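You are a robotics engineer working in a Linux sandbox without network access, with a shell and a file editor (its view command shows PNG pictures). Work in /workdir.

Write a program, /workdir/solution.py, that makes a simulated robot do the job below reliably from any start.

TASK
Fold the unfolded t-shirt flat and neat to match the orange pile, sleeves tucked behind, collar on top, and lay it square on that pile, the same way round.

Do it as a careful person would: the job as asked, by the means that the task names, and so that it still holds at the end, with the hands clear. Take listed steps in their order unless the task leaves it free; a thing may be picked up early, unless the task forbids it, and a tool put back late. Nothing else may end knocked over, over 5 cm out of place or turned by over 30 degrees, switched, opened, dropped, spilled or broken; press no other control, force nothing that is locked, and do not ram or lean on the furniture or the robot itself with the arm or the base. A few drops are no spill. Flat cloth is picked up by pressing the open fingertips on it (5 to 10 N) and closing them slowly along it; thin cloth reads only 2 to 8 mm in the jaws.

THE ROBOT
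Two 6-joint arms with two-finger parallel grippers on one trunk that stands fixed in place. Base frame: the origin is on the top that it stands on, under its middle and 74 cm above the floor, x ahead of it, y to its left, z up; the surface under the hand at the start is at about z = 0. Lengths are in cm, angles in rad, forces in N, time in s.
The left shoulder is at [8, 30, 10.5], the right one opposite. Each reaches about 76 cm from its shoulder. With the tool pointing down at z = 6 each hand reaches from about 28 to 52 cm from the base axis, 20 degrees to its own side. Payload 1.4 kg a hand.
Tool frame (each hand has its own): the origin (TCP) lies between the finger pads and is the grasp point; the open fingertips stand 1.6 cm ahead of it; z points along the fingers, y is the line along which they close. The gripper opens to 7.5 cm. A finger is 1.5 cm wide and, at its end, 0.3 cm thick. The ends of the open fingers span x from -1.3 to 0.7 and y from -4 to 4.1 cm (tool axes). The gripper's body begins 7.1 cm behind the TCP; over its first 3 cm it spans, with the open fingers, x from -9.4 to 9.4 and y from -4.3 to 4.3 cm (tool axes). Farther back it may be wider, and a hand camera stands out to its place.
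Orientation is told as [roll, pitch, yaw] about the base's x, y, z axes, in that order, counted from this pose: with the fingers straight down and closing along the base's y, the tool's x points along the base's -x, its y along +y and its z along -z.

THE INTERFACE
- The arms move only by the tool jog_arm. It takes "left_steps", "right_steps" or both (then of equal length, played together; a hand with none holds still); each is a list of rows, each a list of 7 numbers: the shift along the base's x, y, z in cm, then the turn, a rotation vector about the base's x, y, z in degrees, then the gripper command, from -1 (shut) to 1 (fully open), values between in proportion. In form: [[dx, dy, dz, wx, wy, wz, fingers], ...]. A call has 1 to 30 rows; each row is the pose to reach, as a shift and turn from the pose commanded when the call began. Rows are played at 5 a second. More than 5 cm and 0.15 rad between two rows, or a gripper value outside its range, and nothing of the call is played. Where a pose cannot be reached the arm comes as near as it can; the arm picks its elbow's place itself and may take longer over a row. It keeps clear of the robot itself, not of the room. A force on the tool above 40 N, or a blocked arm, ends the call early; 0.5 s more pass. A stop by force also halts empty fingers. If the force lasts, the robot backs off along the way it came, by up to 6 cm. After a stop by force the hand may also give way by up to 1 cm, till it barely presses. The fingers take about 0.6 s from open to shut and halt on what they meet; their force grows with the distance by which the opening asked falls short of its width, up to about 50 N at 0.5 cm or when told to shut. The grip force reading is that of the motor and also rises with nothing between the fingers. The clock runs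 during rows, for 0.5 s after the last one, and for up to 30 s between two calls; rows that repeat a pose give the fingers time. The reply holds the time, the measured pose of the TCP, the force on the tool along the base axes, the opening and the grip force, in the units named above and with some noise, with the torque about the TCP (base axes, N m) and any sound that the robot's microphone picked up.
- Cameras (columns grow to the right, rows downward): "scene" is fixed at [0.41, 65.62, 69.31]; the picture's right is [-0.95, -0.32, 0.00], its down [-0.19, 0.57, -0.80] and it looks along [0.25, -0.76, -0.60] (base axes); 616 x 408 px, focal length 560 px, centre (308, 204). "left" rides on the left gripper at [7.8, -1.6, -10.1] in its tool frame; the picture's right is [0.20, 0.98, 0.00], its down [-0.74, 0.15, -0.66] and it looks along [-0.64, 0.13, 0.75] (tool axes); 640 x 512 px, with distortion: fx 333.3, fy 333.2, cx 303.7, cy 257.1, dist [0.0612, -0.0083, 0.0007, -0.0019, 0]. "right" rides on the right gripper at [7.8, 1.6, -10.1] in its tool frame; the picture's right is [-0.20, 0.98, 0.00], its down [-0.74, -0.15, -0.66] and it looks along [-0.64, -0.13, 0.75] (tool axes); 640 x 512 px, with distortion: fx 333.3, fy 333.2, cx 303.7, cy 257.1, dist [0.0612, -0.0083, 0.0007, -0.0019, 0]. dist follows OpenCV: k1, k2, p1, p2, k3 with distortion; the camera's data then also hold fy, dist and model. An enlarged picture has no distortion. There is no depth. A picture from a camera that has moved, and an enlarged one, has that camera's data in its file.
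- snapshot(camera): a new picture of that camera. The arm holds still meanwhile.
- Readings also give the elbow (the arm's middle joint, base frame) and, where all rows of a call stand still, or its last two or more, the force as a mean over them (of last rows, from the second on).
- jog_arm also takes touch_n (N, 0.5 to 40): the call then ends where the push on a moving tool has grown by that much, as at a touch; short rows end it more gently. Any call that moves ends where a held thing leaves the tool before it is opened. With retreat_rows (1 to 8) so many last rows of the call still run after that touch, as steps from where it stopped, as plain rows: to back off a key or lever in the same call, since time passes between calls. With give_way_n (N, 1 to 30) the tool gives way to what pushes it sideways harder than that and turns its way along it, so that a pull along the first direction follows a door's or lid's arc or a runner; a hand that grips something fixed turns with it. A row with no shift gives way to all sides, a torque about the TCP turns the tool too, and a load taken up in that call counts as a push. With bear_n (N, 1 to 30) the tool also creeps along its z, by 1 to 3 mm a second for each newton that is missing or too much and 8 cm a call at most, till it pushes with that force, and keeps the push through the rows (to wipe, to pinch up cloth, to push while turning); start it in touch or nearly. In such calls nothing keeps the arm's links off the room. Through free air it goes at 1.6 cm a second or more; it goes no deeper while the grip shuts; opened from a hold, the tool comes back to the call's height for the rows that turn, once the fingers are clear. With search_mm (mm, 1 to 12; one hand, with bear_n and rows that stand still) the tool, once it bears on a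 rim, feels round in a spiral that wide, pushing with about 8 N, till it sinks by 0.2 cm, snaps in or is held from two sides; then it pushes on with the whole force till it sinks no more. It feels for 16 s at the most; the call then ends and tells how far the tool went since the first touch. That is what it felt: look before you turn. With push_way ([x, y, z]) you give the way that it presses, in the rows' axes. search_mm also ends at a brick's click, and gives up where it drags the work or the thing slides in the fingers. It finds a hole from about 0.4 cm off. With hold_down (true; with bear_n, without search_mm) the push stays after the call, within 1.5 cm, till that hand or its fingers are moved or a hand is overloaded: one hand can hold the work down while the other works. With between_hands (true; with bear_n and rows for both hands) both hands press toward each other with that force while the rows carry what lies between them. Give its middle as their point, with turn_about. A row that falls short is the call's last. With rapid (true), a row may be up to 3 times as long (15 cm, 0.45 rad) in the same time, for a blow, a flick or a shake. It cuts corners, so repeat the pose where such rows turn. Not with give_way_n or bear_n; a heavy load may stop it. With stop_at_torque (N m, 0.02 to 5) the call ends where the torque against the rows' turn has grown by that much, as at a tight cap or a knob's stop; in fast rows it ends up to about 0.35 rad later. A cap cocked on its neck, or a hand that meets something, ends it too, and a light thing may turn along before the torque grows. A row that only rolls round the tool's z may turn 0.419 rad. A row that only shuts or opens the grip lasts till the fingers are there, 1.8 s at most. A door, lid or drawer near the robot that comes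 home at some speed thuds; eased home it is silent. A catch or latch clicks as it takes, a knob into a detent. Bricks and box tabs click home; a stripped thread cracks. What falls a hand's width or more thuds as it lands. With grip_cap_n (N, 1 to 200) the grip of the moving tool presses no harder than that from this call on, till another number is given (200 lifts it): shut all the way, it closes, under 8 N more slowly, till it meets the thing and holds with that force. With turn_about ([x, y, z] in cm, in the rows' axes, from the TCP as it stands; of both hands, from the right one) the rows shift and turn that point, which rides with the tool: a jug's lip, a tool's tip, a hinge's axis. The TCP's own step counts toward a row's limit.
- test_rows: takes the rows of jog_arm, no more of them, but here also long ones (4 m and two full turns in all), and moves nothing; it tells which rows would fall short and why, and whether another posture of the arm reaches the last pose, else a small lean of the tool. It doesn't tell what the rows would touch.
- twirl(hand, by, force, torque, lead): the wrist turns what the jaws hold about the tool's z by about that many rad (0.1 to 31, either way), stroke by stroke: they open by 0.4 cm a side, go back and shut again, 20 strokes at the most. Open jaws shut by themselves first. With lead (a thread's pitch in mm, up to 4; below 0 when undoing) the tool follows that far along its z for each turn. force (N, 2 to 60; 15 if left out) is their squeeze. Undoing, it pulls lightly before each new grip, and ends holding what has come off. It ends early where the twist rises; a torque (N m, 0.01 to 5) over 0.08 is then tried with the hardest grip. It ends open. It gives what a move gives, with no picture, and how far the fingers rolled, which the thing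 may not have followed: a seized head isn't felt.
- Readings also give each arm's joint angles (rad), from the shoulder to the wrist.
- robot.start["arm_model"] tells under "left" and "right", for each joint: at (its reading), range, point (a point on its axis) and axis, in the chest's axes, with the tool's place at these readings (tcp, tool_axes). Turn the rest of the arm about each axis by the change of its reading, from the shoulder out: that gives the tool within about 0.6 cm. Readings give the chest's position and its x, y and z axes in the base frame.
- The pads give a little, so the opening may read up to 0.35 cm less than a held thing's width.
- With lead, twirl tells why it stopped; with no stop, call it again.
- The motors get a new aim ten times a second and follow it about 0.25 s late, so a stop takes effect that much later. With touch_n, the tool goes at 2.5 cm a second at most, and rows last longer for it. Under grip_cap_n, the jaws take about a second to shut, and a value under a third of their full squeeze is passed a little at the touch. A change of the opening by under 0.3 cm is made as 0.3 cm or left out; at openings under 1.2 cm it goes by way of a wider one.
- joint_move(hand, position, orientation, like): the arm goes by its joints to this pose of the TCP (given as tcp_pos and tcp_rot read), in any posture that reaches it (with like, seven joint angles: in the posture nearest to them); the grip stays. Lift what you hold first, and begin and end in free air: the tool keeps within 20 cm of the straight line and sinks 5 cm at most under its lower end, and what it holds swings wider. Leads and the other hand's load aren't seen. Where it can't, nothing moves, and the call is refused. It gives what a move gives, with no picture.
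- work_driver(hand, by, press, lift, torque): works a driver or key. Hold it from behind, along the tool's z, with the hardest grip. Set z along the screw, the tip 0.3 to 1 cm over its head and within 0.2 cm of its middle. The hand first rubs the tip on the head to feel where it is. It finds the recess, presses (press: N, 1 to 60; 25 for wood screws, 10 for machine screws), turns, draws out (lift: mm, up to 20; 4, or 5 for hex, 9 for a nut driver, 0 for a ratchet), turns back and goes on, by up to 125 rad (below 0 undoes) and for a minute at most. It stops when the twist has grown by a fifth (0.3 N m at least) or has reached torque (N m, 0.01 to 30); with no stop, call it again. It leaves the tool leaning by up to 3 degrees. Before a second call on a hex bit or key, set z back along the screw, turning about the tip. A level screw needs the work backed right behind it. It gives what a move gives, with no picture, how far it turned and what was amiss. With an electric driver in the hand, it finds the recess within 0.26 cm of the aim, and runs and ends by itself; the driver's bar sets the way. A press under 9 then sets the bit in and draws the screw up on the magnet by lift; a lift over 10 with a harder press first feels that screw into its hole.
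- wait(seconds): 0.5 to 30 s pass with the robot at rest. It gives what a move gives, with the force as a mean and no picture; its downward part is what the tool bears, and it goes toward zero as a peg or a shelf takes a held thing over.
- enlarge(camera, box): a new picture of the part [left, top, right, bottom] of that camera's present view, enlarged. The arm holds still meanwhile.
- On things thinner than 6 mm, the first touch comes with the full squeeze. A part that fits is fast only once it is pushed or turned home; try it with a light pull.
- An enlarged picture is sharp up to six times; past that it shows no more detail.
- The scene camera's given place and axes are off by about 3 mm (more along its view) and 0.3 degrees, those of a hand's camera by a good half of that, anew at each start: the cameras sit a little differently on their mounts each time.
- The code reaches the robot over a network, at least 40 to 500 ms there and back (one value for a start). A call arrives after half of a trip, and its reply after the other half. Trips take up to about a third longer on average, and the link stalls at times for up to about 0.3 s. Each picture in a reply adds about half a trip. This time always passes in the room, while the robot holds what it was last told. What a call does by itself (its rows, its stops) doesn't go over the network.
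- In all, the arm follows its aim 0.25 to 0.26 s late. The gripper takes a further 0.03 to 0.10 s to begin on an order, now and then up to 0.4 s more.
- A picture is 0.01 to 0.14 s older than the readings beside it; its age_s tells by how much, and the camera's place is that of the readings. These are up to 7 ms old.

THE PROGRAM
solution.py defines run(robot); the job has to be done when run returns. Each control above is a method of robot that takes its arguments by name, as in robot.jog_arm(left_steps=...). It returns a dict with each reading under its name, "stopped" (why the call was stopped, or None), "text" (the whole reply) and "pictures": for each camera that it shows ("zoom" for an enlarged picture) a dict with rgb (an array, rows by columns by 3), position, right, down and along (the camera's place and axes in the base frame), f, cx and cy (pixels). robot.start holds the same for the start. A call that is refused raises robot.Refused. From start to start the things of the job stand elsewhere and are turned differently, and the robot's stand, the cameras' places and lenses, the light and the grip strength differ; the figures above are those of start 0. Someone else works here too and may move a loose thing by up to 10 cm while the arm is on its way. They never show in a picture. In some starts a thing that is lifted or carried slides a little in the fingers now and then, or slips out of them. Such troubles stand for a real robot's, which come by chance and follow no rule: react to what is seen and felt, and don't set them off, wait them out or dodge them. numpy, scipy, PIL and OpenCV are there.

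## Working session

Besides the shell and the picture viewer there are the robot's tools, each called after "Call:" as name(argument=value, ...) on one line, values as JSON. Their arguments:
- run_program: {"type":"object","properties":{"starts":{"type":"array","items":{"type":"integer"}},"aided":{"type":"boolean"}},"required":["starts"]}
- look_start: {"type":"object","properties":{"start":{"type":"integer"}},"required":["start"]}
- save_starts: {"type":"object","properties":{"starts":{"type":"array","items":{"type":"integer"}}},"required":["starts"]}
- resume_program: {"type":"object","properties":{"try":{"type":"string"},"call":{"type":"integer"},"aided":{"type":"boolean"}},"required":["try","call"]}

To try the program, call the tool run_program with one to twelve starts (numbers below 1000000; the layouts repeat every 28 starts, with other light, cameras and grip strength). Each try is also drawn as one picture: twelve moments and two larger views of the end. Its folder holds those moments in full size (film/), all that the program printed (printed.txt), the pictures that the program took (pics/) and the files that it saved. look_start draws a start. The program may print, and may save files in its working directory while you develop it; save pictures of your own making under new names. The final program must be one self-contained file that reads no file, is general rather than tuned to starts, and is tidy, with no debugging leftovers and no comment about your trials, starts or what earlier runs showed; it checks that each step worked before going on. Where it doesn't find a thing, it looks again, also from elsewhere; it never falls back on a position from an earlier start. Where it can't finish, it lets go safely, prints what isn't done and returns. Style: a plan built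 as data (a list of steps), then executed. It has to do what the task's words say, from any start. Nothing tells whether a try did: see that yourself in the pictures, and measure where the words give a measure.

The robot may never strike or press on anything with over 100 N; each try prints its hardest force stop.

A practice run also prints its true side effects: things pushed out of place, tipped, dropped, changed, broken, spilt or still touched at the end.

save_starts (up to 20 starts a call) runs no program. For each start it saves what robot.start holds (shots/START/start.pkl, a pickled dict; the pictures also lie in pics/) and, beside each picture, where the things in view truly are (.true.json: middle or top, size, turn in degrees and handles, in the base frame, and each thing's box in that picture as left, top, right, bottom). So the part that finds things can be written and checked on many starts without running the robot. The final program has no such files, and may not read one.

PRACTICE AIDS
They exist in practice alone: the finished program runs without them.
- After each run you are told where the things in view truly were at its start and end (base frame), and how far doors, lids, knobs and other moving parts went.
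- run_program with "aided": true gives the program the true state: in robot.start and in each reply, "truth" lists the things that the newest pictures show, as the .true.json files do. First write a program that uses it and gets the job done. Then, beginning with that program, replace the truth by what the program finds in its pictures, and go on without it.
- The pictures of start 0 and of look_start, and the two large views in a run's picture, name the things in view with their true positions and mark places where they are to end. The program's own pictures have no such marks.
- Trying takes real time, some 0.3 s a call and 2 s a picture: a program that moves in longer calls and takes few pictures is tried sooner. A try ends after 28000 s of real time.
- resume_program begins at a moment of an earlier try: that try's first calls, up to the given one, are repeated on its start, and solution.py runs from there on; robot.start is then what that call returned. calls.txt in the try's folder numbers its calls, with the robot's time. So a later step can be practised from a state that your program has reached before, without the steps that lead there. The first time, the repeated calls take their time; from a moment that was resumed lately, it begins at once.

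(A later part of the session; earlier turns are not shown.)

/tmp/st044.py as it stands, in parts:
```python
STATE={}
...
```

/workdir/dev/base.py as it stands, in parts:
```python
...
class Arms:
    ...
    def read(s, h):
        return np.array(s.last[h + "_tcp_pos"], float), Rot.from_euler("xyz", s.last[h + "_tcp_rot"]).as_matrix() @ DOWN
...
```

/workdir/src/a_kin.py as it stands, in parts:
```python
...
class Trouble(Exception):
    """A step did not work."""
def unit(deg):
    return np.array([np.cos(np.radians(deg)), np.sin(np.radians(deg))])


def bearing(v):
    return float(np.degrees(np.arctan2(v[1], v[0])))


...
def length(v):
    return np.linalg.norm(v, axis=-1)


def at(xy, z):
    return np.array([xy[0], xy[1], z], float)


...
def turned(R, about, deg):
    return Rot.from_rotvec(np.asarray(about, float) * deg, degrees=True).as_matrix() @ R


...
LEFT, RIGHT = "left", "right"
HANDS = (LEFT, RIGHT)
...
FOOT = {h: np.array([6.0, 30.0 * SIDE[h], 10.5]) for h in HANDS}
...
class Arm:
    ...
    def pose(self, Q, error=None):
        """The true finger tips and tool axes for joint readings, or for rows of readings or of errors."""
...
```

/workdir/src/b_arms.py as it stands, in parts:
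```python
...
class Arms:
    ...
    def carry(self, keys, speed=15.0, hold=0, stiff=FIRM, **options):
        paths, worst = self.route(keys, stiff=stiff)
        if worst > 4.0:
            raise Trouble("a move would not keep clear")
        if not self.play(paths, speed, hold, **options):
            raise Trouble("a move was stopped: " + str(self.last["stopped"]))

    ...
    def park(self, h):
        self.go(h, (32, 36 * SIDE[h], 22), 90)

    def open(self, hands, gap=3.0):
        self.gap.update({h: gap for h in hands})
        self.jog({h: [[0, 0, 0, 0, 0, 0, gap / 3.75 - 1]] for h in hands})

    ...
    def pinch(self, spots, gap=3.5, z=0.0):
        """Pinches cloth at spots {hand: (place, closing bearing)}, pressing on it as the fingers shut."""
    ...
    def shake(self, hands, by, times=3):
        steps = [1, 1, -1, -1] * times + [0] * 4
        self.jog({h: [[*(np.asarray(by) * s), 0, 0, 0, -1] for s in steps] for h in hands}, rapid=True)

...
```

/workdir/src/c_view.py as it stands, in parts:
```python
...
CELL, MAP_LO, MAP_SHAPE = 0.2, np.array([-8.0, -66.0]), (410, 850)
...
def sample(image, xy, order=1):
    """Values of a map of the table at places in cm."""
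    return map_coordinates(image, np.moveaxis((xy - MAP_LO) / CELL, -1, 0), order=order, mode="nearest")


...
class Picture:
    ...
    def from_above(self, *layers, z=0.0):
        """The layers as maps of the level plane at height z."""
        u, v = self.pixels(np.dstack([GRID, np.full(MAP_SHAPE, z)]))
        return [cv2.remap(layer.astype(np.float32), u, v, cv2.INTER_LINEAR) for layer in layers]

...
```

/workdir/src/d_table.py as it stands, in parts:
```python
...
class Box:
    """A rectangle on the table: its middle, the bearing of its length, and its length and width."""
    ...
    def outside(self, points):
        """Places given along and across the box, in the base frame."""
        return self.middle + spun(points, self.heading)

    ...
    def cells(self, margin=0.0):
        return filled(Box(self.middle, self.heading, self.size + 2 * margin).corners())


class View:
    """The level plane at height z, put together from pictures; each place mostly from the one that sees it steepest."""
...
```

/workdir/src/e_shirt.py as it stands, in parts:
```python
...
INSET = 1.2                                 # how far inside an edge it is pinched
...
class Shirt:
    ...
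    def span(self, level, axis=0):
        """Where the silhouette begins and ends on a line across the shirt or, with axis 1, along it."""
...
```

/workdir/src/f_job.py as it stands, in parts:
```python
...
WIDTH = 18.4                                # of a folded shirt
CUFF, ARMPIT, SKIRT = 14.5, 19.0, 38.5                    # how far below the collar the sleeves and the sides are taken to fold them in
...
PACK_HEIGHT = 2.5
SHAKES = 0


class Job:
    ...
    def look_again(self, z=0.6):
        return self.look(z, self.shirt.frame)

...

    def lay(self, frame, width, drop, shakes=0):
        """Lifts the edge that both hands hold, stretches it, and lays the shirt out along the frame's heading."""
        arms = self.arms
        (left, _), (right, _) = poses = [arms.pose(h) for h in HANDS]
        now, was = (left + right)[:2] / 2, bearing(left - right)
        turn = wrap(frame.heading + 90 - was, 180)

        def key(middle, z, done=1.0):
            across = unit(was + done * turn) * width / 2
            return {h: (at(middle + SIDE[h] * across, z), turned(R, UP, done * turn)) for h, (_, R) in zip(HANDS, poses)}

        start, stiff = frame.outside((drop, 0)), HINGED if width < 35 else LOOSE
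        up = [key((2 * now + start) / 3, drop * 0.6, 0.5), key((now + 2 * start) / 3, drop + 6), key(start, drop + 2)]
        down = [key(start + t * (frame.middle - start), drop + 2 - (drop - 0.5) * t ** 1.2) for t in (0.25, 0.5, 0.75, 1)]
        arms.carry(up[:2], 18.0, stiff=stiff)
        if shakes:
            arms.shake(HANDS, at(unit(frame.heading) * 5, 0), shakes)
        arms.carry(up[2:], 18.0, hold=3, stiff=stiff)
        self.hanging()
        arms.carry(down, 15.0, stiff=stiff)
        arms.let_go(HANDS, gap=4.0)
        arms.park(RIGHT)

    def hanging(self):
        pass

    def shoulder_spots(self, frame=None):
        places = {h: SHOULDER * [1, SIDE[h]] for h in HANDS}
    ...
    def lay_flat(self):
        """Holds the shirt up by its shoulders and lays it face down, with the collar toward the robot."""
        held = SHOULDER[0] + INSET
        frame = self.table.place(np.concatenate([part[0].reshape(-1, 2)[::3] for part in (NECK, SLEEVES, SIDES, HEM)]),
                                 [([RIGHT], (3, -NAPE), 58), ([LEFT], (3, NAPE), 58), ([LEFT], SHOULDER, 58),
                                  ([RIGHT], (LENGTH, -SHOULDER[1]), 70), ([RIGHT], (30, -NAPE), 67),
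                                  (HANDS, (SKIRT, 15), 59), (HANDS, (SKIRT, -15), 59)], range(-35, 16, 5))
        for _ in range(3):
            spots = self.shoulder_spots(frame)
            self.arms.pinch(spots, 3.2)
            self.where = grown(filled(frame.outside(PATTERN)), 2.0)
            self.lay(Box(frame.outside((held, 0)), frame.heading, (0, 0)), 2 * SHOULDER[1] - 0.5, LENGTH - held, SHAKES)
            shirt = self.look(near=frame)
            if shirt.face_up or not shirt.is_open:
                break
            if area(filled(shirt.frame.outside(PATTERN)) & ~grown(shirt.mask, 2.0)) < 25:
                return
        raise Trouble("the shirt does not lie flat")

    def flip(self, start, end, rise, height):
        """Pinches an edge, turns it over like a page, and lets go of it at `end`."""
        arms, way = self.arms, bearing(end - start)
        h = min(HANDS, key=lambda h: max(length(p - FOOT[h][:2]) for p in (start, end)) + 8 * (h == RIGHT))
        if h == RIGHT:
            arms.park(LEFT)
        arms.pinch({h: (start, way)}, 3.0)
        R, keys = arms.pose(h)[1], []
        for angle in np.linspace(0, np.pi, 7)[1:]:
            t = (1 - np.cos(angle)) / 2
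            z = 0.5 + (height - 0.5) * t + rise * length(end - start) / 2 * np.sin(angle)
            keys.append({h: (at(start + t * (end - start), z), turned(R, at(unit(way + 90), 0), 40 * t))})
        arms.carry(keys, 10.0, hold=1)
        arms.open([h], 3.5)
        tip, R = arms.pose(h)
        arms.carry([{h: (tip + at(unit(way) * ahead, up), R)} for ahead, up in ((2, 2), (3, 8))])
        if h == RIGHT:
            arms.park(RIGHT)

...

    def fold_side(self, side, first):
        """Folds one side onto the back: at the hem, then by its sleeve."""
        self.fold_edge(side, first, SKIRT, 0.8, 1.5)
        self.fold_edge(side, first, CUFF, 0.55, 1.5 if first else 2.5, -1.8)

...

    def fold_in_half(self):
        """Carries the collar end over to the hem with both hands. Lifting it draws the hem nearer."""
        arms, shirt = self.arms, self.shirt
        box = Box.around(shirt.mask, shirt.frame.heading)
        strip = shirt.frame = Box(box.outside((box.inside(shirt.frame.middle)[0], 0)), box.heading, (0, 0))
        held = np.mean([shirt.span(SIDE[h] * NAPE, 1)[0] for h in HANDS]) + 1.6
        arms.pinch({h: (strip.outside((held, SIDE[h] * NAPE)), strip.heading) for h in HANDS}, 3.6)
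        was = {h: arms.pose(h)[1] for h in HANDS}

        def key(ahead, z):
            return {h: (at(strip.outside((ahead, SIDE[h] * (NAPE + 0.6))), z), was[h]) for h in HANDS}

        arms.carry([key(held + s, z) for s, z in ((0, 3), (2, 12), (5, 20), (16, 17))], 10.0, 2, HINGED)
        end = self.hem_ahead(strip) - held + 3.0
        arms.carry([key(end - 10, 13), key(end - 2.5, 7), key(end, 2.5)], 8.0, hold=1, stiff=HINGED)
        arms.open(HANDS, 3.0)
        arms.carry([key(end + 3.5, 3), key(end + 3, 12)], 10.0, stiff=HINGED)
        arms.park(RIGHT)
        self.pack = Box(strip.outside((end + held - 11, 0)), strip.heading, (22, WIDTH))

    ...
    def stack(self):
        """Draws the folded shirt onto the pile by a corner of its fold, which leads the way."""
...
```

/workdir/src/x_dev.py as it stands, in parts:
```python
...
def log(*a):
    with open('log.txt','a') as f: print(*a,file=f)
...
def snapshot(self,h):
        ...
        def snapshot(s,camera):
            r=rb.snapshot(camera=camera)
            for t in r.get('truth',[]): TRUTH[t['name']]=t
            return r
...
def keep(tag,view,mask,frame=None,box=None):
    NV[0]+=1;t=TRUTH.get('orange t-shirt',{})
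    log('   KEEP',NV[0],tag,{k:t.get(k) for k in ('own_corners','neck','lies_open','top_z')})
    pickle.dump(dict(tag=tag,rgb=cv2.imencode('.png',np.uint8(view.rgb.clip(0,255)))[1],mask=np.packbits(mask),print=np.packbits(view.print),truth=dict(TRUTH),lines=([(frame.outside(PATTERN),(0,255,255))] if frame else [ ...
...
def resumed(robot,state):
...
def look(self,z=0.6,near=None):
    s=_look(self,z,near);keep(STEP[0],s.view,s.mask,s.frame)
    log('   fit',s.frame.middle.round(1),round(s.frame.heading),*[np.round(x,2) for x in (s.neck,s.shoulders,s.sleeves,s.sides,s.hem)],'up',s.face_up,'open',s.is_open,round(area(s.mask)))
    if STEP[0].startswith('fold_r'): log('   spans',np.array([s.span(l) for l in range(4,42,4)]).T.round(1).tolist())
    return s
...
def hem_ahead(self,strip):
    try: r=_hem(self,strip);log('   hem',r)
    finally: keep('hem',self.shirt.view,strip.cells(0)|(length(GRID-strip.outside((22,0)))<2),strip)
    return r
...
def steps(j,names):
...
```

```bash
cd /workdir && cat src/d_table.py src/e_shirt.py src/x_dev.py; cat /tmp/e3.py /tmp/e4.py mk.sh; ls dev runs | head -150
```

```text
# ------------------------------------------------------------------------------------------------ the table

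PILE_HEIGHT = 4.2
# For each picture of the survey: the hand, the middle and size of what it looks at, and the side that its camera is on.
SURVEY = [(LEFT, (52, 55), (30, 56), None), (LEFT, (22, 62), (34, 44), None), (RIGHT, (50, 0), (30, 50), 0),
          (RIGHT, (50, 5), (30, 36), 1), (RIGHT, (50, 0), (30, 36), -1), (RIGHT, (46, -2), None, 0),
          (RIGHT, (22, -14), (28, 50), None), (LEFT, (22, 48), (32, 40), None), (LEFT, (26, 12), (30, 50), None),
          (LEFT, (50, 10), (30, 50), 0), (LEFT, (48, 5), (30, 36), 1), (LEFT, (48, 15), (30, 36), -1),
          (LEFT, (46, 12), None, 0), (LEFT, (46, 12), None, 1), (LEFT, (46, 12), None, -1)]


def filled(polygon):
    """The cells inside a polygon."""
    corners = np.int32(np.round((polygon - MAP_LO)[:, ::-1] / CELL * 16))
    return cv2.fillPoly(np.zeros(MAP_SHAPE, np.uint8), [corners], 1, shift=4) > 0


def outline(mask):
    contours = cv2.findContours(mask.astype(np.uint8), cv2.RETR_EXTERNAL, cv2.CHAIN_APPROX_NONE)[0]
    return MAP_LO + CELL * max(contours, key=len)[:, 0, ::-1]


def area(mask):
    return np.count_nonzero(mask) * CELL ** 2


class Box:
    """A rectangle on the table: its middle, the bearing of its length, and its length and width."""

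    def __init__(self, middle, heading, size):
        self.middle, self.heading, self.size = np.asarray(middle, float), heading, np.asarray(size, float)

    @classmethod
    def around(cls, mask, toward):
        """The box whose sides fit the mask's outline best, headed as nearly as may be to the bearing `toward`."""
        edge = outline(mask)

        def sides(heading):
            points = spun(edge, -heading)
            lo, hi = np.percentile(points, [6, 94], axis=0)
            return np.minimum(np.minimum(np.abs(points - lo), np.abs(points - hi)).min(1), 1.0).mean(), heading, lo, hi

        _, heading, lo, hi = min((sides(toward + turn) for turn in np.arange(-45, 45, 0.5)), key=lambda s: s[0])
        return cls(spun((lo + hi) / 2, heading), heading, hi - lo)

    def outside(self, points):
        """Places given along and across the box, in the base frame."""
        return self.middle + spun(points, self.heading)

    def inside(self, points):
        return spun(points - self.middle, -self.heading)

    def corners(self):
        return self.outside(np.array([(1, 1), (1, -1), (-1, -1), (-1, 1)]) * self.size / 2)

    def cells(self, margin=0.0):
        return filled(Box(self.middle, self.heading, self.size + 2 * margin).corners())


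class View:
    """The level plane at height z, put together from pictures; each place mostly from the one that sees it steepest."""

    def __init__(self, pictures, z=0.5):
        total, weight = 0.0, np.full(MAP_SHAPE, 1e-12)
        for p in pictures:
            colours, clear = p.from_above(np.dstack([p.data["rgb"], p.orange]), p.clear, z=z)
            w = np.minimum(depth(clear > 0.9), 3.0) * np.exp(-4 * (length(GRID - p.eye[:2]) / (p.eye[2] - z)) ** 2)
            total, weight = total + colours * w[..., None], weight + w
        self.rgb, self.seen = total[..., :3] / weight[..., None], weight > 0.015
        self.orange = (total[..., 3] / weight > 0.5) & self.seen
        self.cloth = grown(grown(binary_fill_holes(self.orange), -0.5), 0.5)
        self.print = self.cloth & ~self.orange & self.seen & (self.rgb[..., 1] > 0.7 * self.rgb[..., 0])


class Table:
    """Looks at the table with the hands' cameras, and keeps track of where it is bare and where the pile lies."""

    def __init__(self, arms):
        self.arms, self.grain, self.pile = arms, None, None
        self.clearance = None                # how far each place lies from the things on the table

    def snapshot(self, h):
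        arms = self.arms
        picture = Picture(arms.robot.snapshot(camera=h)["pictures"][h], arms.arm[h], arms.joints(h))
        if self.grain:
            self.grain.align(picture)
        picture.hide(np.r_[arms.balls(OTHER[h]), arms.balls(h)[:4]], np.r_[RADII, RADII[:4]])
        return picture

    def picture_from(self, h, q):
        self.arms.gap[h] = LOOKING_GAP
        self.arms.reach(h, q, hold=2)
        return self.snapshot(h)

    def survey(self):
        """Calibrates the arms, maps the bare table, and finds the pile. Returns where the shirt lies."""
        arms, pictures, scenes = self.arms, [], []
        self.grain = None
        for i, (h, middle, size, side) in enumerate(SURVEY):
            if size:
                q = view_posture(arms, h, GRID[Box(middle, 0, size).cells()], side)
            else:
                q = arms.solve(h, at(middle, 17), axes(90 + 80 * side + bearing(middle - FOOT[h][:2])))[0]
            pictures.append(self.picture_from(h, q))
            if h == RIGHT and SURVEY[i + 1][0] == LEFT:
                arms.park(RIGHT)
            if i % 6 == 1 or i == len(SURVEY) - 1:
                scenes.append(Picture(arms.robot.snapshot(camera="scene")["pictures"]["scene"]))
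        self.grain = calibrate([arms.arm[h] for h in HANDS], scenes, pictures)
        view = View(pictures, PILE_HEIGHT)
        found = sorted(blobs(view.cloth, 80)[:2], key=lambda b: area(b & view.print))
        if len(found) < 2:
            raise Trouble("the shirt and the pile are not both in sight")
        self.map_room(scenes + pictures, found[0])
        self.pile = Box.around(found[1], bearing(GRID[found[1]].mean(0) - GRID[found[1] & view.print].mean(0)))
        return GRID[found[0]].mean(0)

    def map_room(self, pictures, heap):
        bare = np.zeros(MAP_SHAPE, bool)
        for p in pictures:
            wood = p.from_above(p.wood)[0] > 0.9
            bare |= grown(grown(wood, -0.6), 0.6) & (length(GRID - p.eye[:2]) < 2 * p.eye[2])
        free = grown(grown(grown(bare & ~grown(heap, 2.0), 1.0), -6.0), 3.5)
        self.clearance = depth(free) - depth(~free)
        self.arms.room = lambda xy: np.maximum(sample(self.clearance, xy), 0)
        self.arms.walls = (np.percentile(GRID[free][:, 0], 99.5) - 1, np.percentile(GRID[free][:, 1], 0.5) - 2)

    def find(self, guess, z, apart_from=None):
        """Takes pictures until the cloth that lies near the cells `guess` is wholly in them.

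        Returns their view of the level z, the cloth's silhouette in it, and the pictures."""
        pictures, wanted = [], guess
        for _ in range(6):
            pictures.append(self.picture_from(LEFT, view_posture(self.arms, LEFT, GRID[wanted])))
            view = View(pictures, z)
            found = blobs(view.cloth if apart_from is None else view.cloth & ~apart_from, 80)
            found = [b for b in found if area(b & grown(guess, 4.0 * len(pictures))) > 40]
            wanted = (grown(found[0], 1.0) if found else grown(guess, 4.0 * len(pictures))) & ~view.seen
            if found and area(wanted) < 0.5:
                return view, found[0], pictures
            wanted = grown(wanted, 3.0) | (guess & ~view.seen) if wanted.any() else guess
        raise Trouble("the cloth that was looked for is not in sight")

    def find_shirt(self, guess, z=0.6):
        return self.find(guess, z, self.pile.cells(3.0))[:2]

    def find_stack(self, guess, height, apart_from=None):
        """A view of the top of a flat-sided stack, and the place that the stack takes."""
        view, top, pictures = self.find(guess.cells(5.0), height, apart_from)
        foot = View(pictures, 0.0)
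        return view, blobs(top & (foot.cloth | ~foot.seen), 0)[0]

    def find_pile(self):
        view, mask = self.find_stack(self.pile, PILE_HEIGHT)
        if area(view.print & mask) < 5:
            raise Trouble("the pile's print does not show")
        self.pile = Box.around(mask, bearing(GRID[mask].mean(0) - GRID[view.print & mask].mean(0)))

    def place(self, footprint, reaches, headings):
        """The frame in which a footprint lies clearest of things, with each (hands, point, distance) within reach."""
        origins = GRID[100:390:5, 250:650:5].reshape(-1, 1, 2)
        options = []
        for heading in headings:
            clearance = sample(self.clearance, origins + spun(footprint, heading))
            cost = np.maximum(0, 4 - clearance.min(1)) ** 2 + 0.001 * (heading - np.mean(headings)) ** 2
            for hands, point, most in reaches:
                far = np.min([length(origins[:, 0] + spun(point, heading) - FOOT[h][:2]) for h in hands], 0)
                cost += np.maximum(0, far + 3 - most) ** 2 + np.maximum(0, 21 - far) ** 2
            options.append((cost.min(), Box(origins[np.argmin(cost), 0], heading, (0, 0))))
        return min(options, key=lambda o: o[0])[1]


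# ------------------------------------------------------------------------------------------------ the shirt

# Half of the flat shirt's outline, along it from the collar and across it: neck, shoulder, sleeve, armpit and hem.
HALF = np.array([(1.5, 0), (1.1, 2.8), (0, 5.0), (4.5, 12.7), (10.0, 23.8), (17.3, 21.0), (16.5, 16.0), (42.5, 16.0),
                 (42.5, 0)])
PATTERN = np.r_[HALF, HALF[::-1] * [1, -1]]
LENGTH = 42.5
DIAGONAL = 51.0                             # from a corner of the hem to the tip of the far sleeve
SHOULDER = np.array([5.4, 14.5])            # where a hand holds the top edge
PRINT = np.array([15.0, 0.0])
INSET = 1.2                                 # how far inside an edge it is pinched


def edge_points(first, last):
    """Points along the pattern's outline between two of its corners, on both sides, and their inward normals."""
    points, normals = [], []
    for a, b in zip(HALF[first:last], HALF[first + 1:last + 1]):
        n = int(length(b - a)) + 1
        points += [a + (b - a) * (i + 0.5) / n for i in range(n)]
        normals += [unit(bearing(b - a) - 90)] * n
    return tuple(np.array([v, np.array(v) * [1, -1]]) for v in (points, normals))


NECK, SHOULDERS, SLEEVES, SIDES, HEM = (edge_points(*ends) for ends in ((0, 2), (2, 3), (3, 6), (6, 7), (7, 8)))


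class Shirt:
    """The shirt's silhouette, and the place where the pattern of the flat shirt fits it best, if told `near` a frame."""

    def __init__(self, view, mask, near=None):
        self.view, self.mask, self.edge = view, mask, outline(mask)
        self.inset = blur(depth(mask) - depth(~mask), 0.2)
        inward = self.inward(self.edge[::4])
        poses = np.concatenate([np.c_[self.edge[::4], inward + turn] for turn in range(-40, 41, 8)])
        poses[:, :2] -= HALF[0, 0] * unit(poses[:, 2]).T
        if near:
            strays = length(poses[:, :2] - near.middle) / 12 + np.abs(wrap(poses[:, 2] - near.heading)) / 30
            poses = poses[np.argsort(strays)[:80]]
        rng = np.random.default_rng(0)
        for keep, spread in ((30, 0.8), (10, 0.5), (5, 0.3), (3, 0.15)):
            poses = poses[np.argsort(-self.likeness(poses))[:keep]]
            poses = np.r_[poses, poses.repeat(60, 0) + rng.standard_normal((60 * keep, 3)) * [1, 1, 4] * spread]
        best = poses[np.argmax(self.likeness(poses))]
        self.frame = Box(best[:2], wrap(best[2]), (0, 0))
        self.neck, self.shoulders, self.sleeves, self.sides, self.hem = (
            self.matches(part, best[None], 1.0)[0] for part in (NECK, SHOULDERS, SLEEVES, SIDES, HEM))
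        self.face_up = area(view.print & mask & (length(GRID - self.frame.outside(PRINT)) < 9)) > 4
        self.is_open = area(mask) > 800 and min(self.neck) > 0.7 and min(self.shoulders) > 0.5

    def inward(self, points):
        slope = [sample(self.inset, points + d) - sample(self.inset, points - d) for d in 1.5 * np.eye(2)]
        return np.degrees(np.arctan2(slope[1], slope[0]))

    def matches(self, part, poses, slack):
        """How well a part of the pattern's outline lies on the silhouette's, for each pose and either side."""
        c, s = unit(poses[:, 2])
        turn = np.array([[c, s], [-s, c]]).transpose(2, 0, 1)[:, None]
        on, within = (sample(self.inset, poses[:, None, None, :2] + p @ turn) for p in (part[0], part[0] + 1.5 * part[1]))
        return (np.exp(-0.5 * (on / slack) ** 2) * np.clip(within - on, 0, 1)).mean(2)

    def likeness(self, poses):
        weights = ((NECK, 1.5, 0.5), (SHOULDERS, 1.0, 0.7), (SLEEVES, 1.0, 1.0), (SIDES, 1.0, 1.0))
        return sum(weight * self.matches(part, poses, slack).mean(1) for part, weight, slack in weights)

    def grip(self, place, inward, inset=INSET):
        """Where, and closing which way, to pinch the edge that lies near a place of the pattern."""
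        line = self.frame.outside(place + np.arange(-4, 4, 0.2)[:, None] * unit(inward))
        return line[np.argmin(np.abs(sample(self.inset, line) - inset))], self.frame.heading + inward

    def tip(self, point, inset=1.5):
        """Where, and closing which way, to pinch a tip of the silhouette."""
        cells = GRID[self.mask]
        inward = bearing(cells[length(cells - point) < 4.0].mean(0) - point)
        return point + inset * unit(inward), inward

    def farthest(self, origin):
        return self.edge[np.argmax(length(self.edge - origin))]

    def nearest(self, place):
        return self.edge[np.argmin(length(self.edge - self.frame.outside(place)))]

    def span(self, level, axis=0):
        """Where the silhouette begins and ends on a line across the shirt or, with axis 1, along it."""
        steps = np.arange(-30, 55, 0.1)
        lines = np.stack(np.broadcast_arrays(level + np.array([[-1.0], [0.0], [1.0]]), steps)[::1 - 2 * axis], -1)
        inside = sample(self.inset, self.frame.outside(lines)).mean(0) > 0
        if not inside.any():
            raise Trouble("the shirt does not have its shape")
        return steps[inside][[0, -1]]

import time, pickle, traceback
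def log(*a):
    with open('log.txt','a') as f: print(*a,file=f)
_jog=Arms.jog
def jog(self,rows,**o):
    t=time.time();t0=self.last['time'];aim={h:np.array(self.last[h+'_tcp_pos'])+r[-1][:3] for h,r in rows.items()}
    _jog(self,rows,**o)
    for h in rows: log(f"t={self.last['time']} real {time.time()-t:.0f}/{self.last['time']-t0:.1f}",h[0],'tip',self.tip(h).round(1),'err',(self.last[h+'_tcp_pos']-aim[h]).round(1),'q',self.joints(h).round(2),'F',self.last[h+'_force'],'gap',self.last[h+'_finger_gap'],self.last[h+'_grip_force'])
    extra=[l for l in self.last['text'].split('\n') if not l.startswith(('left_','right_','time','chest','left joints','right joints','hardest','stops so'))]
    if extra: log('   >>',extra)
Arms.jog=jog
L_,R_=HANDS
A=lambda *v:np.array(v,float)
TRUTH={};NV=[0]
_snap=Table.snapshot
def snapshot(self,h):
    rb=self.arms.robot
    class W:
        def snapshot(s,camera):
            r=rb.snapshot(camera=camera)
            for t in r.get('truth',[]): TRUTH[t['name']]=t
            return r
    self.arms.robot=W()
    try: p=_snap(self,h)
    finally: self.arms.robot=rb
    if self.grain: log('   align',(p.arm.pose(p.q,p.error)[0]-p.arm.pose(p.q)[0]).round(1),'eye',p.eye.round(0))
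    return p
Table.snapshot=snapshot
def keep(tag,view,mask,frame=None,box=None):
    NV[0]+=1;t=TRUTH.get('orange t-shirt',{})
    log('   KEEP',NV[0],tag,{k:t.get(k) for k in ('own_corners','neck','lies_open','top_z')})
    pickle.dump(dict(tag=tag,rgb=cv2.imencode('.png',np.uint8(view.rgb.clip(0,255)))[1],mask=np.packbits(mask),print=np.packbits(view.print),truth=dict(TRUTH),lines=([(frame.outside(PATTERN),(0,255,255))] if frame else [])+([(box.corners()[[0,1,2,3,0]],(0,255,255))] if box else [])),open(f'view{NV[0]:02d}.pkl','wb'))
def save_state(j):
    T=j.table;pickle.dump(dict(err={h:j.arms.arm[h].error for h in HANDS},grain=(T.grain.total.astype(np.float16),T.grain.count.astype(np.uint8)),clear=T.clearance.astype(np.float16),walls=j.arms.walls,pile=(T.pile.middle,T.pile.heading,T.pile.size)),open('state.pkl','wb'))
def resumed(robot,state):
    import base64,zlib
    if isinstance(state,dict): state=state[min(state,key=lambda t:abs(t-robot.start.get('time',0)))]
    d=pickle.loads(zlib.decompress(base64.b85decode(state)))
    j=Job(robot);a=j.arms;T=j.table;a.last=robot.wait(seconds=0.5)
    a.gap={h:(0 if a.last[h+'_finger_gap']<1.2 else a.last[h+'_finger_gap']) for h in HANDS}
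    for h in HANDS: a.arm[h].error=np.array(d['err'][h])
    G=T.grain=Grain([]);G.count=np.frombuffer(d['known'],np.uint8).reshape(MAP_SHAPE).astype(np.float32);G.total=np.frombuffer(d['mean'],np.int8).reshape(MAP_SHAPE).astype(np.float32)/200;G.mean,G.known=G.total.copy(),G.count.copy()
    free=np.frombuffer(d['free'],np.uint8).reshape(MAP_SHAPE)>0;T.clearance=depth(free)-depth(~free);a.room=lambda xy:np.maximum(sample(T.clearance,xy),0);a.walls=d['walls'];T.pile=Box(*d['pile'])
    return j
def zoom(a,box=(290,0,470,170)): a.robot.enlarge(camera='scene',box=list(box))
_cal=calibrate
def calibrate(arms,scenes,pictures):
    out=[]
    for p in scenes+pictures:
        d=dict(p.data);d['png']=cv2.imencode('.png',d.pop('rgb'))[1];k=p.arm.h if p.arm else 'scene';out.append(dict(kind=k,pic=d,q={k:p.q}))
    pickle.dump(out,open('survey.pkl','wb'))
    return _cal(arms,scenes,pictures)
STEP=['']
_look=Job.look
def look(self,z=0.6,near=None):
    s=_look(self,z,near);keep(STEP[0],s.view,s.mask,s.frame)
    log('   fit',s.frame.middle.round(1),round(s.frame.heading),*[np.round(x,2) for x in (s.neck,s.shoulders,s.sleeves,s.sides,s.hem)],'up',s.face_up,'open',s.is_open,round(area(s.mask)))
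    if STEP[0].startswith('fold_r'): log('   spans',np.array([s.span(l) for l in range(4,42,4)]).T.round(1).tolist())
    return s
Job.look=look
_hem=Job.hem_ahead
def hem_ahead(self,strip):
    try: r=_hem(self,strip);log('   hem',r)
    finally: keep('hem',self.shirt.view,strip.cells(0)|(length(GRID-strip.outside((22,0)))<2),strip)
    return r
Job.hem_ahead=hem_ahead
_fp=Job.find_pack
def find_pack(self):
    r=_fp(self);keep('pack',*r,box=self.pack);log('   pack',self.pack.middle.round(1),self.pack.heading,self.pack.size.round(1));return r
Job.find_pack=find_pack
def final(j):
    p=j.table.pile;v,m=j.table.find_stack(p,PILE_HEIGHT+1.5);keep('final',v,m,box=p);b=Box.around(m,p.heading);log('   pile',p.middle.round(1),round(p.heading),p.size.round(1),'union',p.inside(b.middle).round(1),round(b.heading-p.heading),b.size.round(1))
NCALL=[0]
def steps(j,names):
    try:
        for n in names:
            STEP[0]=n;log('STEP',n,j.arms.last['time']);getattr(j,n)() if n!='final' else final(j)
            if n=='find_pile': save_state(j)
    except Trouble as e:
        print('TROUBLE',n,e);log('TROUBLE',traceback.format_exc());return False
    return True
def run(robot):
    j=Job(robot)
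    if not steps(j,['survey','take_out','find_pile']): return
    for i in range(2):
        if steps(j,['draw_out','spread','lay_flat']): break
        j.arms.let_go(HANDS);j.arms.park(RIGHT)
    else: return
    steps(j,['fold_left','fold_right','fold_in_half','stack','final'])
def run(robot):
    j=resumed(robot,STATE);j.where=Box((38,20),0,(38,58)).cells()
    j.look()
    steps(j,['lay_flat','fold_left','fold_right','fold_in_half','stack2','final'])
#!/bin/bash
# usage: mk.sh < experiment.py
cd /workdir; cat src/[a-w]_*.py src/x_dev.py - > solution.py
dev:
base.py
calib1.py
calib2.py
calib3.py
calib4.py
fake.py
kp.py
kv.py
layouts.py
lib.py
state.py
states.py
sv.py
tv.py
view.py

runs:
002_start1
004_start0
005_start27
006_start27
007_start27
008_start27
009_start27
010_start27
011_start1
011_start17
011_start9
012_start18
012_start2
012_start27
013_start27
014_start27
015_start27
016_start27
017_start27
018_start27
019_start27
020_start27
021_start27
022_start27
023_start27
024_start27
025_start27
026_start27
027_start27
028_start27
029_start27
030_start27
031_start27
032_start27
033_start27
034_start27
035_start27
036_start27
037_start0
037_start1
037_start10
037_start11
037_start2
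037_start3
037_start4
037_start5
037_start6
037_start7
037_start8
037_start9
038_start27
039_start27
040_start27
041_start0
041_start1
041_start10
041_start16
041_start2
041_start24
041_start27
041_start3
041_start5
041_start7
041_start8
041_start9
042_start2
042_start27
042_start8
043_start27
044_start0
044_start1
044_start10
044_start13
044_start17
044_start2
044_start27
044_start4
044_start5
044_start7
045_start10
046_start1
047_start10
```

```bash
cd /workdir && cat dev/kp.py; ls runs/047_start10 runs/047_start10/film; python dev/kp.py 5 1800 047:10:1-10; grep -v "^t=" runs/047_start10/log.txt | grep -v align | cut -c1-330
```

```text
# kp.py cols width RUN:start:first-last ...  (bigger sheets, rotated upright, contrast raised)
import sys;sys.path.insert(0,'/workdir/dev')
from kv import *
I=[];N=[]
for a in sys.argv[3:]:
    r,s,k=a.split(':');ks=[]
    for part in k.split(','):
        lo,_,hi=part.partition('-');ks+=range(int(lo),int(hi or lo)+1)
    for i in ks:
        f=f'/workdir/runs/{r}_start{s}/view{i:02d}.pkl'
        try: d=load(f)
        except FileNotFoundError: continue
        c=GRID[d['mask']];m=(c.min(0)+c.max(0))/2;h=max((c.max(0)-c.min(0)).max()/2+2.5,17);x=np.clip(m[0],h-7.8,73.8-h)
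        g=d['rgb'].astype(np.float32);g=g*200/np.percentile(g[d['mask']][:,0],90);d['rgb']=np.uint8((g+.8*(g-blur(g,1.2))).clip(0,255))
        I.append(draw(d,True,(x-h,x+h,m[1]-h,m[1]+h)));N.append(d['name'][4:]+' '+d['tag'])
W=int(sys.argv[2]);sheet([cv2.resize(i,(W,W),interpolation=cv2.INTER_CUBIC) for i in I],int(sys.argv[1]),W,labels=N)
runs/047_start10:
calls.txt
film
film.png
log.txt
pics
printed.txt
solution.py
view01.pkl
view02.pkl
view03.pkl
view04.pkl
view05.pkl
view06.pkl
view07.pkl
view08.pkl
view09.pkl

runs/047_start10/film:
00_227s.png
01_243s.png
02_256s.png
03_289s.png
04_306s.png
05_324s.png
06_343s.png
07_365s.png
08_385s.png
09_430s.png
10_455s.png
11_476s.png
   KEEP 1  {'own_corners': [[38.2, 17.6, 0.2], [44.5, -3.4, 2.8], [19.9, 15.2, 0.7], [57.9, 44.6, 0.7]], 'neck': [33.1, 37.0, 0.2], 'lies_open': 0.71, 'top_z': 4.3}
   fit [32.6 38.4] -51 [0.99 0.99] [0.97 0.9 ] [0.77 0.61] [0.04 0.9 ] [0.  0.2] up False open True 1086
STEP lay_flat 246.7
   KEEP 2 lay_flat {'own_corners': [[68.1, 35.5, 0.7], [63.8, 7.2, 0.2], [31.8, 8.0, 2.1], [38.3, 48.0, 2.2]], 'neck': [25.6, 28.0, 0.2], 'lies_open': 0.88, 'top_z': 3.1}
   fit [24.5 28.9] -9 [0.99 0.99] [0.94 0.93] [0.46 0.21] [0.81 0.94] [0.78 0.81] up False open True 1325
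STEP fold_left 293.1
   KEEP 3 fold_left {'own_corners': [[67.5, 27.6, 2.5], [64.1, 7.4, 0.2], [31.8, 8.0, 2.1], [41.6, 48.7, 0.7]], 'neck': [26.1, 28.7, 0.2], 'lies_open': 0.83, 'top_z': 3.0}
   fit [25.2 29.6] -11 [0.99 0.98] [0.97 0.92] [0.5  0.25] [0.03 0.81] [0.55 0.8 ] up False open True 1248
   KEEP 4 fold_left {'own_corners': [[66.5, 25.2, 2.1], [64.1, 7.4, 0.2], [31.8, 8.0, 2.1], [36.6, 25.9, 2.5]], 'neck': [26.0, 28.5, 0.2], 'lies_open': 0.69, 'top_z': 3.9}
   fit [25.1 29.8] -11 [0.99 0.99] [0.63 0.85] [0.   0.25] [0.   0.91] [0.53 0.85] up False open True 1039
STEP fold_right 349.8
   KEEP 5 fold_right {'own_corners': [[66.5, 25.2, 2.2], [64.5, 17.6, 2.3], [32.7, 7.3, 1.5], [36.6, 25.9, 2.5]], 'neck': [26.0, 28.5, 0.2], 'lies_open': 0.62, 'top_z': 3.9}
   fit [25.1 29.4] -13 [0.99 0.98] [0.74 0.98] [0.   0.25] [0.   0.12] [0.6  0.35] up False open True 921
   spans [[-12.0, -16.0, -18.7, -18.0, -15.0, -10.9, -10.2, -9.1, -8.0, -6.9], [9.7, 9.7, 9.6, 9.6, 10.1, 10.2, 10.2, 9.9, 10.0, 10.3]]
   KEEP 6 fold_right {'own_corners': [[66.5, 25.2, 2.2], [64.5, 17.7, 2.2], [36.5, 27.4, 2.5], [36.7, 26.3, 1.4]], 'neck': [26.0, 28.6, 0.2], 'lies_open': 0.55, 'top_z': 3.9}
   fit [25.  29.2] -11 [0.99 0.99] [0.75 0.81] [0. 0.] [0. 0.] [0.51 0.43] up False open True 814
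   spans [[-10.1, -10.6, -10.8, -10.7, -10.7, -10.7, -10.5, -9.9, -9.0, -7.9], [9.8, 9.8, 9.7, 9.6, 9.7, 9.7, 9.6, 9.2, 8.8, 9.0]]
STEP fold_in_half 399.1
   hem 37.19999999999996
   KEEP 7 hem {'own_corners': [[60.3, 25.8, 1.7], [59.3, 17.4, 2.4], [48.5, 17.6, 2.9], [43.8, 29.8, 1.3]], 'neck': [42.1, 25.5, 15.3], 'lies_open': 0.32, 'top_z': 17.2}
STEP stack2 430.1
   KEEP 8 pack {'own_corners': [[62.4, 27.4, 0.9], [62.6, 17.6, 1.2], [53.5, 18.3, 1.1], [49.3, 27.4, 2.5]], 'neck': [67.8, 20.5, 1.0], 'lies_open': 0.31, 'top_z': 6.7}
   pack [56.7 21.6] 1.2251135581035157 [21.4 22.2]
STEP final 470.8
   KEEP 9 final {'own_corners': [[40.6, 57.5, 5.7], [33.6, 55.8, 5.8], [26.2, 60.8, 5.9], [36.8, 65.7, 4.3]], 'neck': [37.7, 56.4, 5.5], 'lies_open': 0.28, 'top_z': 10.3}
   pile [28.4 62.4] -24 [21.2 17.2] union [1.  1.1] 2 [23.5 20.5]
```

View /tmp/m.png

```text
read_image /tmp/m.png failed: ret.returncode=1, ret.stderr=b'convert: the picture is 9000x3600 pixels; each side may be at most 4096\n'
```

```bash
cd /workdir && python dev/kp.py 4 420 047:10:2,4,6,8 045:10:2-12 ; python - <<E
import cv2;print(cv2.imread('/tmp/m.png').shape)
E
```

```text
(1260, 1680, 3)
```

View /tmp/m.png

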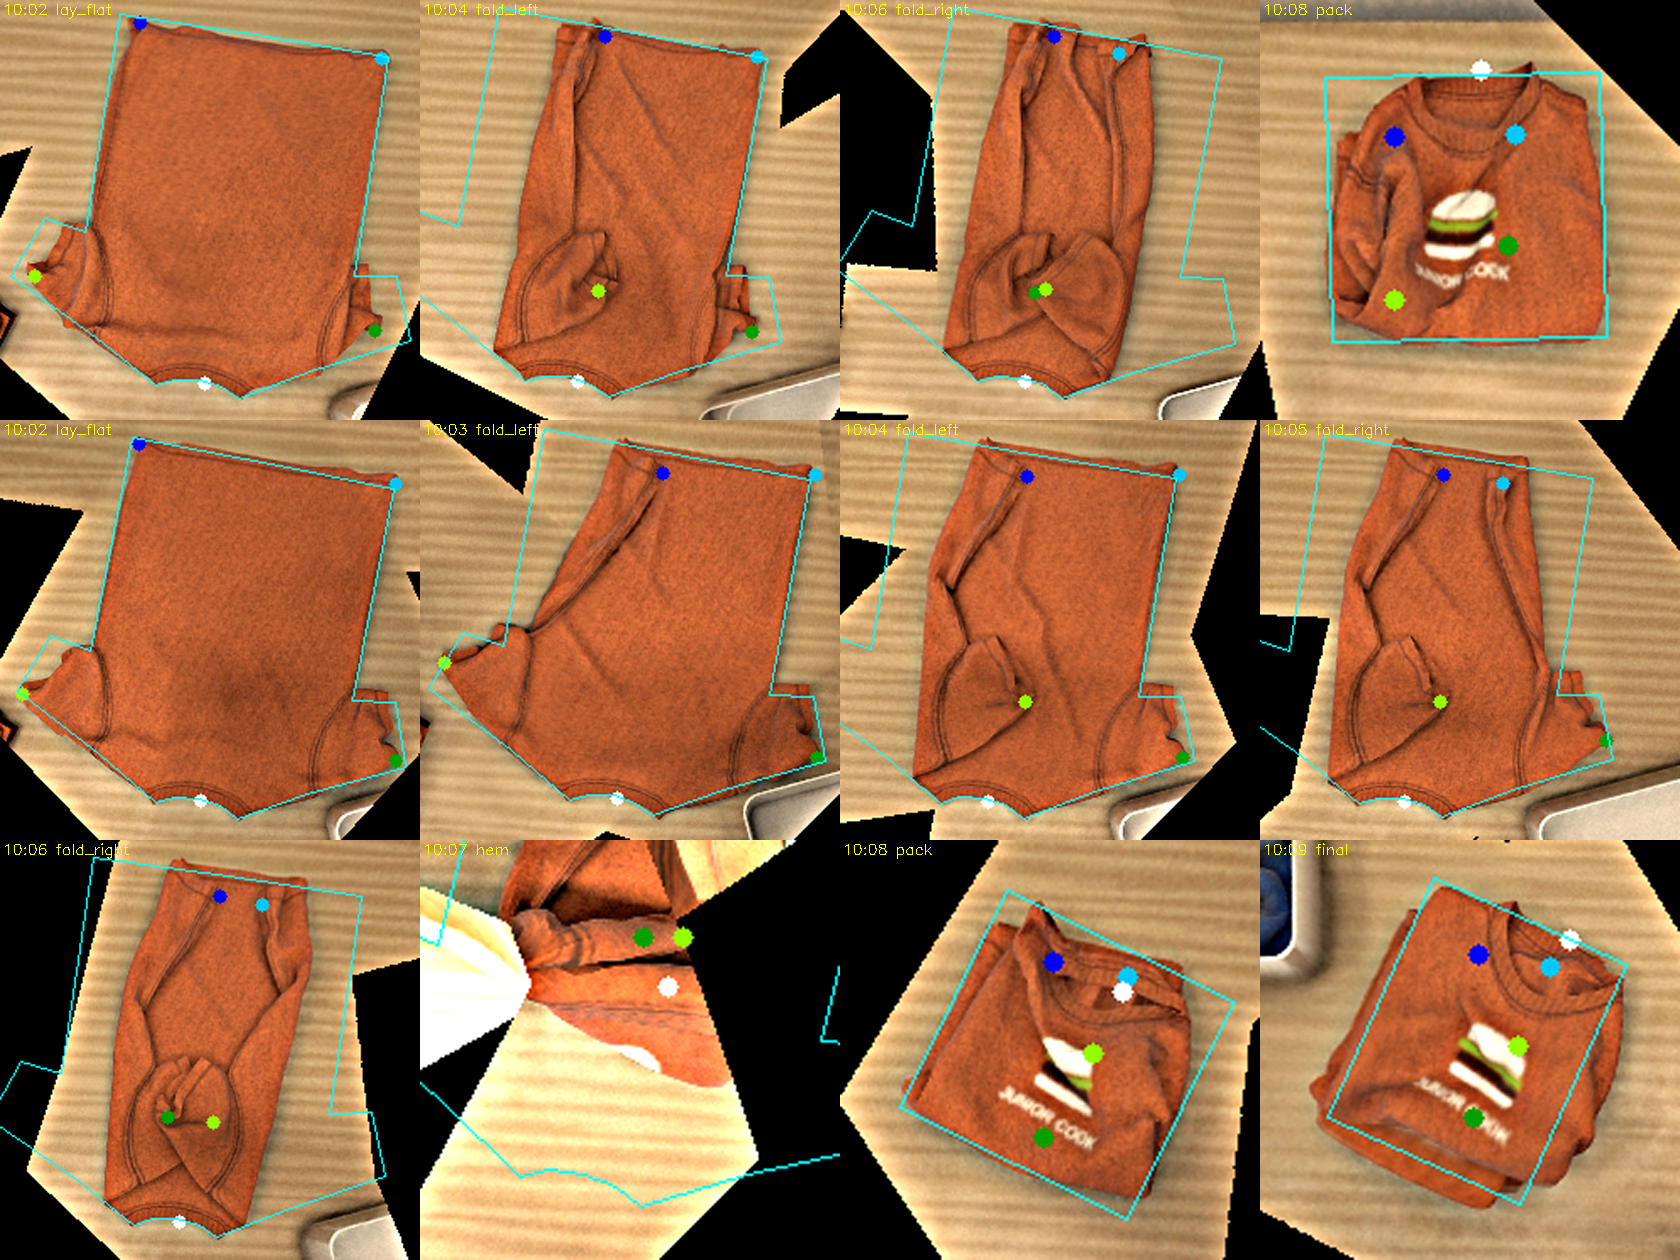

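View /workdir/runs/047_start10/film.png

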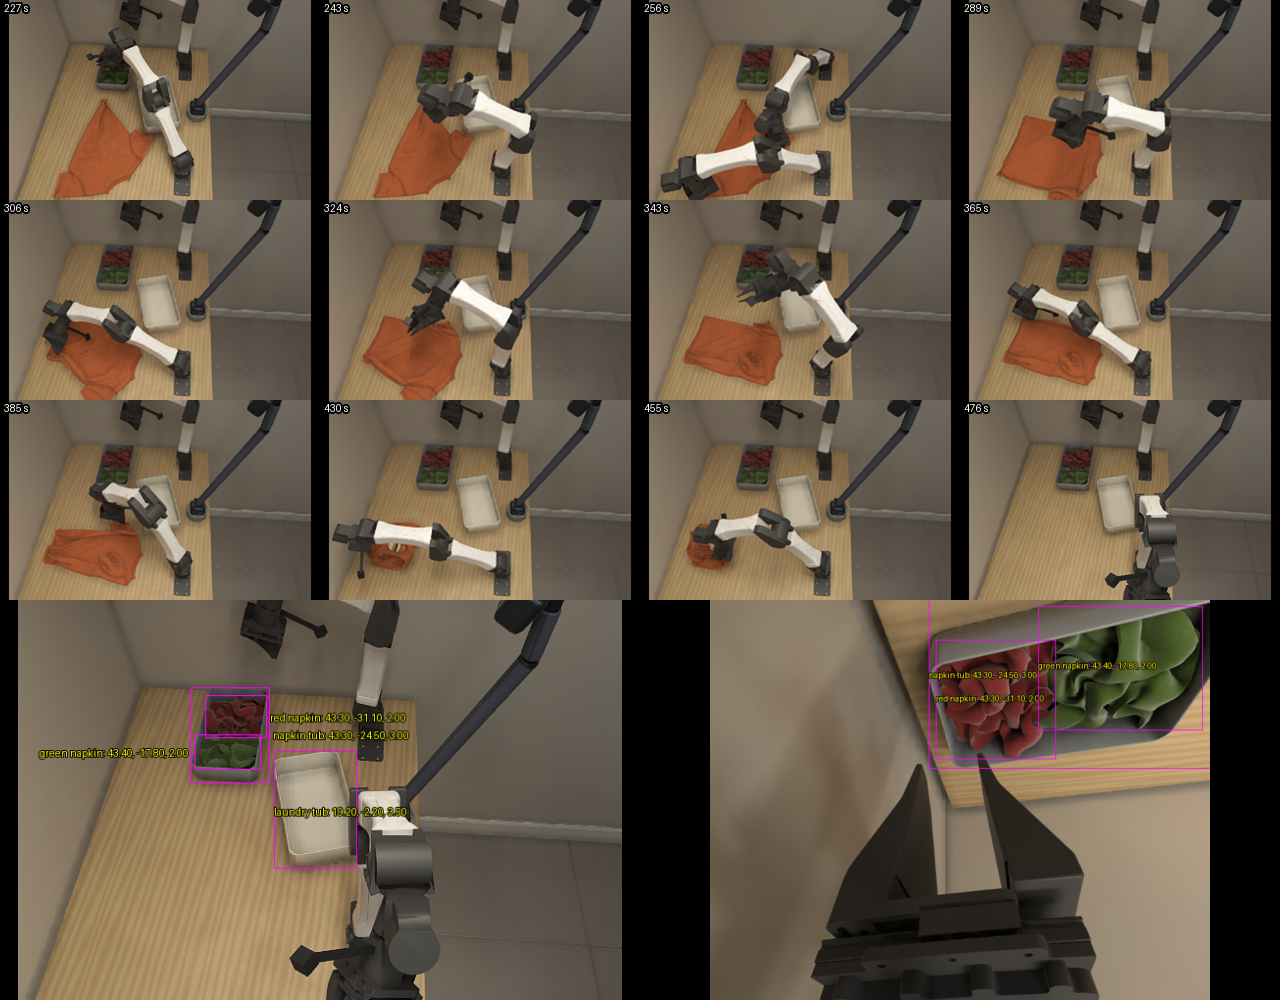

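```bash
cd /workdir
python - <<'E'
import re
s=open('src/f_job.py').read()
a=s.index("    def flip(self");b=s.index("    def fold_side(self")
new='''    def edge_seen(self, hands, frame, levels, steps, z):
        """How far ahead in a frame the cloth ends, as the hands see it along lines at these levels across the frame."""
        pictures = [self.table.snapshot(h) for h in hands]
        self.seen = pictures
        lines = frame.outside(np.stack(np.broadcast_arrays(steps, np.asarray(levels)[:, None]), -1))
        ends, slants = [], []
        for p in pictures:
            orange, wood, clear = (sample(m, lines) > 0.5 for m in p.from_above(p.orange, p.wood, p.clear, z=z))
            for line, edge in zip(lines, (orange & clear)[:, :-8] & ~orange[:, 1:-7] & (wood & clear)[:, 8:]):
                if edge.any():
                    ends.append(steps[np.flatnonzero(edge)[-1]])
                    slants.append(length(line[np.flatnonzero(edge)[-1]] - p.eye[:2]) / p.eye[2])
        return float(np.median(np.array(ends)[np.argsort(slants)[:15]])) if len(ends) > 2 else None

    def flip(self, start, end, fold, rise, height):
        """Pinches an edge, turns it over like a page toward `end`, and draws it on until it bends at the frame `fold`."""
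        arms, way = self.arms, bearing(end - start)
        h = min(HANDS, key=lambda h: max(length(p - FOOT[h][:2]) for p in (start, end)) + 8 * (h == RIGHT))
        if h == RIGHT:
            arms.park(LEFT)
        arms.pinch({h: (start, way)}, 3.0)
        R, keys = arms.pose(h)[1], []
        for angle in np.linspace(0, np.pi, 7)[1:]:
            t = (1 - np.cos(angle)) / 2
            z = 0.5 + (height - 0.5) * t + rise * length(end - start) / 2 * np.sin(angle)
            keys.append({h: (at(start + t * (end - start), z), turned(R, at(unit(way + 90), 0), 40 * t))})
        arms.carry(keys, 10.0, hold=1)
        tip, R = keys[-1][h]
        for _ in range(3):
            bulge = self.edge_seen([h], fold, np.arange(-3, 3.1), np.arange(-4, 8, CELL), 1.0)
            if bulge is None or bulge < 0.4:
                break
            tip = tip - at(unit(fold.heading), 0) * min(1.7 * bulge, 4.0)
            arms.carry([{h: (tip, R)}], 6.0, hold=1)
        arms.open([h], 3.5)
        arms.carry([{h: (tip + at(unit(way) * ahead, up), R)} for ahead, up in ((2, 2), (3, 8))])
        if h == RIGHT:
            arms.park(RIGHT)

    def fold_edge(self, side, first, level, rise, height, ahead=0.0):
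        """Folds the edge in at one level of the shirt: the first side by the shirt's middle, the second by the first."""
        frame = self.shirt.frame
        far, near = np.sort(side * self.shirt.span(level))
        fold = far + WIDTH if not first else WIDTH / 2 + (far + near) / 2 * (level > ARMPIT)
        held = near - INSET
        while held > near - 5 and sample(self.table.clearance, frame.outside([(level, side * held)])) < 4.5:
            held -= 0.3
        start, end, bend = frame.outside([(level, side * held), (level + ahead, side * (2 * fold - held + 0.5)),
                                          (level + ahead, side * fold)])
        self.flip(start, end, Box(bend, frame.heading + 90 * side, (0, 0)), rise, height)
        self.look_again()

'''
s=s[:a]+new+s[b:]
a=s.index("    def hem_ahead(self");b=s.index("    def fold_in_half")
s=s[:a]+s[b:]
s=s.replace("        end = self.hem_ahead(strip) - held + 3.0\n","""        hem = self.edge_seen(HANDS, strip, np.arange(-7, 7.5), np.arange(26, 48, CELL), 0.8)
        if hem is None:
            raise Trouble("the hem is not in sight")
        end = hem - held + 3.0
""")
s=s.replace("SHAKES = 0\n","").replace(", shakes=0","").replace(", SHAKES)",")").replace("""        arms.carry(up[:2], 18.0, stiff=stiff)
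        if shakes:
            arms.shake(HANDS, at(unit(frame.heading) * 5, 0), shakes)
        arms.carry(up[2:], 18.0, hold=3, stiff=stiff)
        self.hanging()
""","        arms.carry(up, 18.0, hold=3, stiff=stiff)\n").replace("    def hanging(self):\n        pass\n\n","")
open('src/f_job.py','w').write(s)
d=open('src/x_dev.py').read()
a=d.index("_hem=Job.hem_ahead");b=d.index("_fp=Job.find_pack")
d=d[:a]+'''_es=Job.edge_seen
def edge_seen(self,hands,frame,levels,steps,z):
    r=_es(self,hands,frame,levels,steps,z);log('   edge',r and round(r,1))
    b=Box(frame.outside((np.mean(steps),0)),frame.heading,(np.ptp(steps),np.ptp(levels)));keep('edge %s'%(r and round(r,1)),View(self.seen,z),b.cells(0),box=b);return r
Job.edge_seen=edge_seen
'''+d[b:]
open('src/x_dev.py','w').write(d)
E
cat > /tmp/e4.py <<'E'
def run(robot):
    j=resumed(robot,STATE);j.where=Box((38,20),0,(38,58)).cells()
    j.look()
    steps(j,['lay_flat','fold_left','fold_right'])
E
cat /tmp/st044.py /tmp/e4.py | ./mk.sh; python -c "import solution"; which gcc cc clang g++; python -c "import numba" ; cat dev/states.py
```

```text
# STATE={time:blob} for run:start:time ...
import sys,subprocess
print('STATE={}')
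for a in sys.argv[1:]:
    r,s,t=a.split(':');print(subprocess.check_output(['python3','/workdir/dev/state.py',f'/workdir/runs/{r}_start{s}']).decode().replace('STATE=',f'STATE[{t}]=',1))
which: no gcc in (/usr/local/sbin:/usr/local/bin:/usr/sbin:/usr/bin:/sbin:/bin)
which: no cc in (/usr/local/sbin:/usr/local/bin:/usr/sbin:/usr/bin:/sbin:/bin)
which: no clang in (/usr/local/sbin:/usr/local/bin:/usr/sbin:/usr/bin:/sbin:/bin)
which: no g++ in (/usr/local/sbin:/usr/local/bin:/usr/sbin:/usr/bin:/sbin:/bin)
Traceback (most recent call last):
  File "<string>", line 1, in <module>
    import numba
ModuleNotFoundError: No module named 'numba'
```

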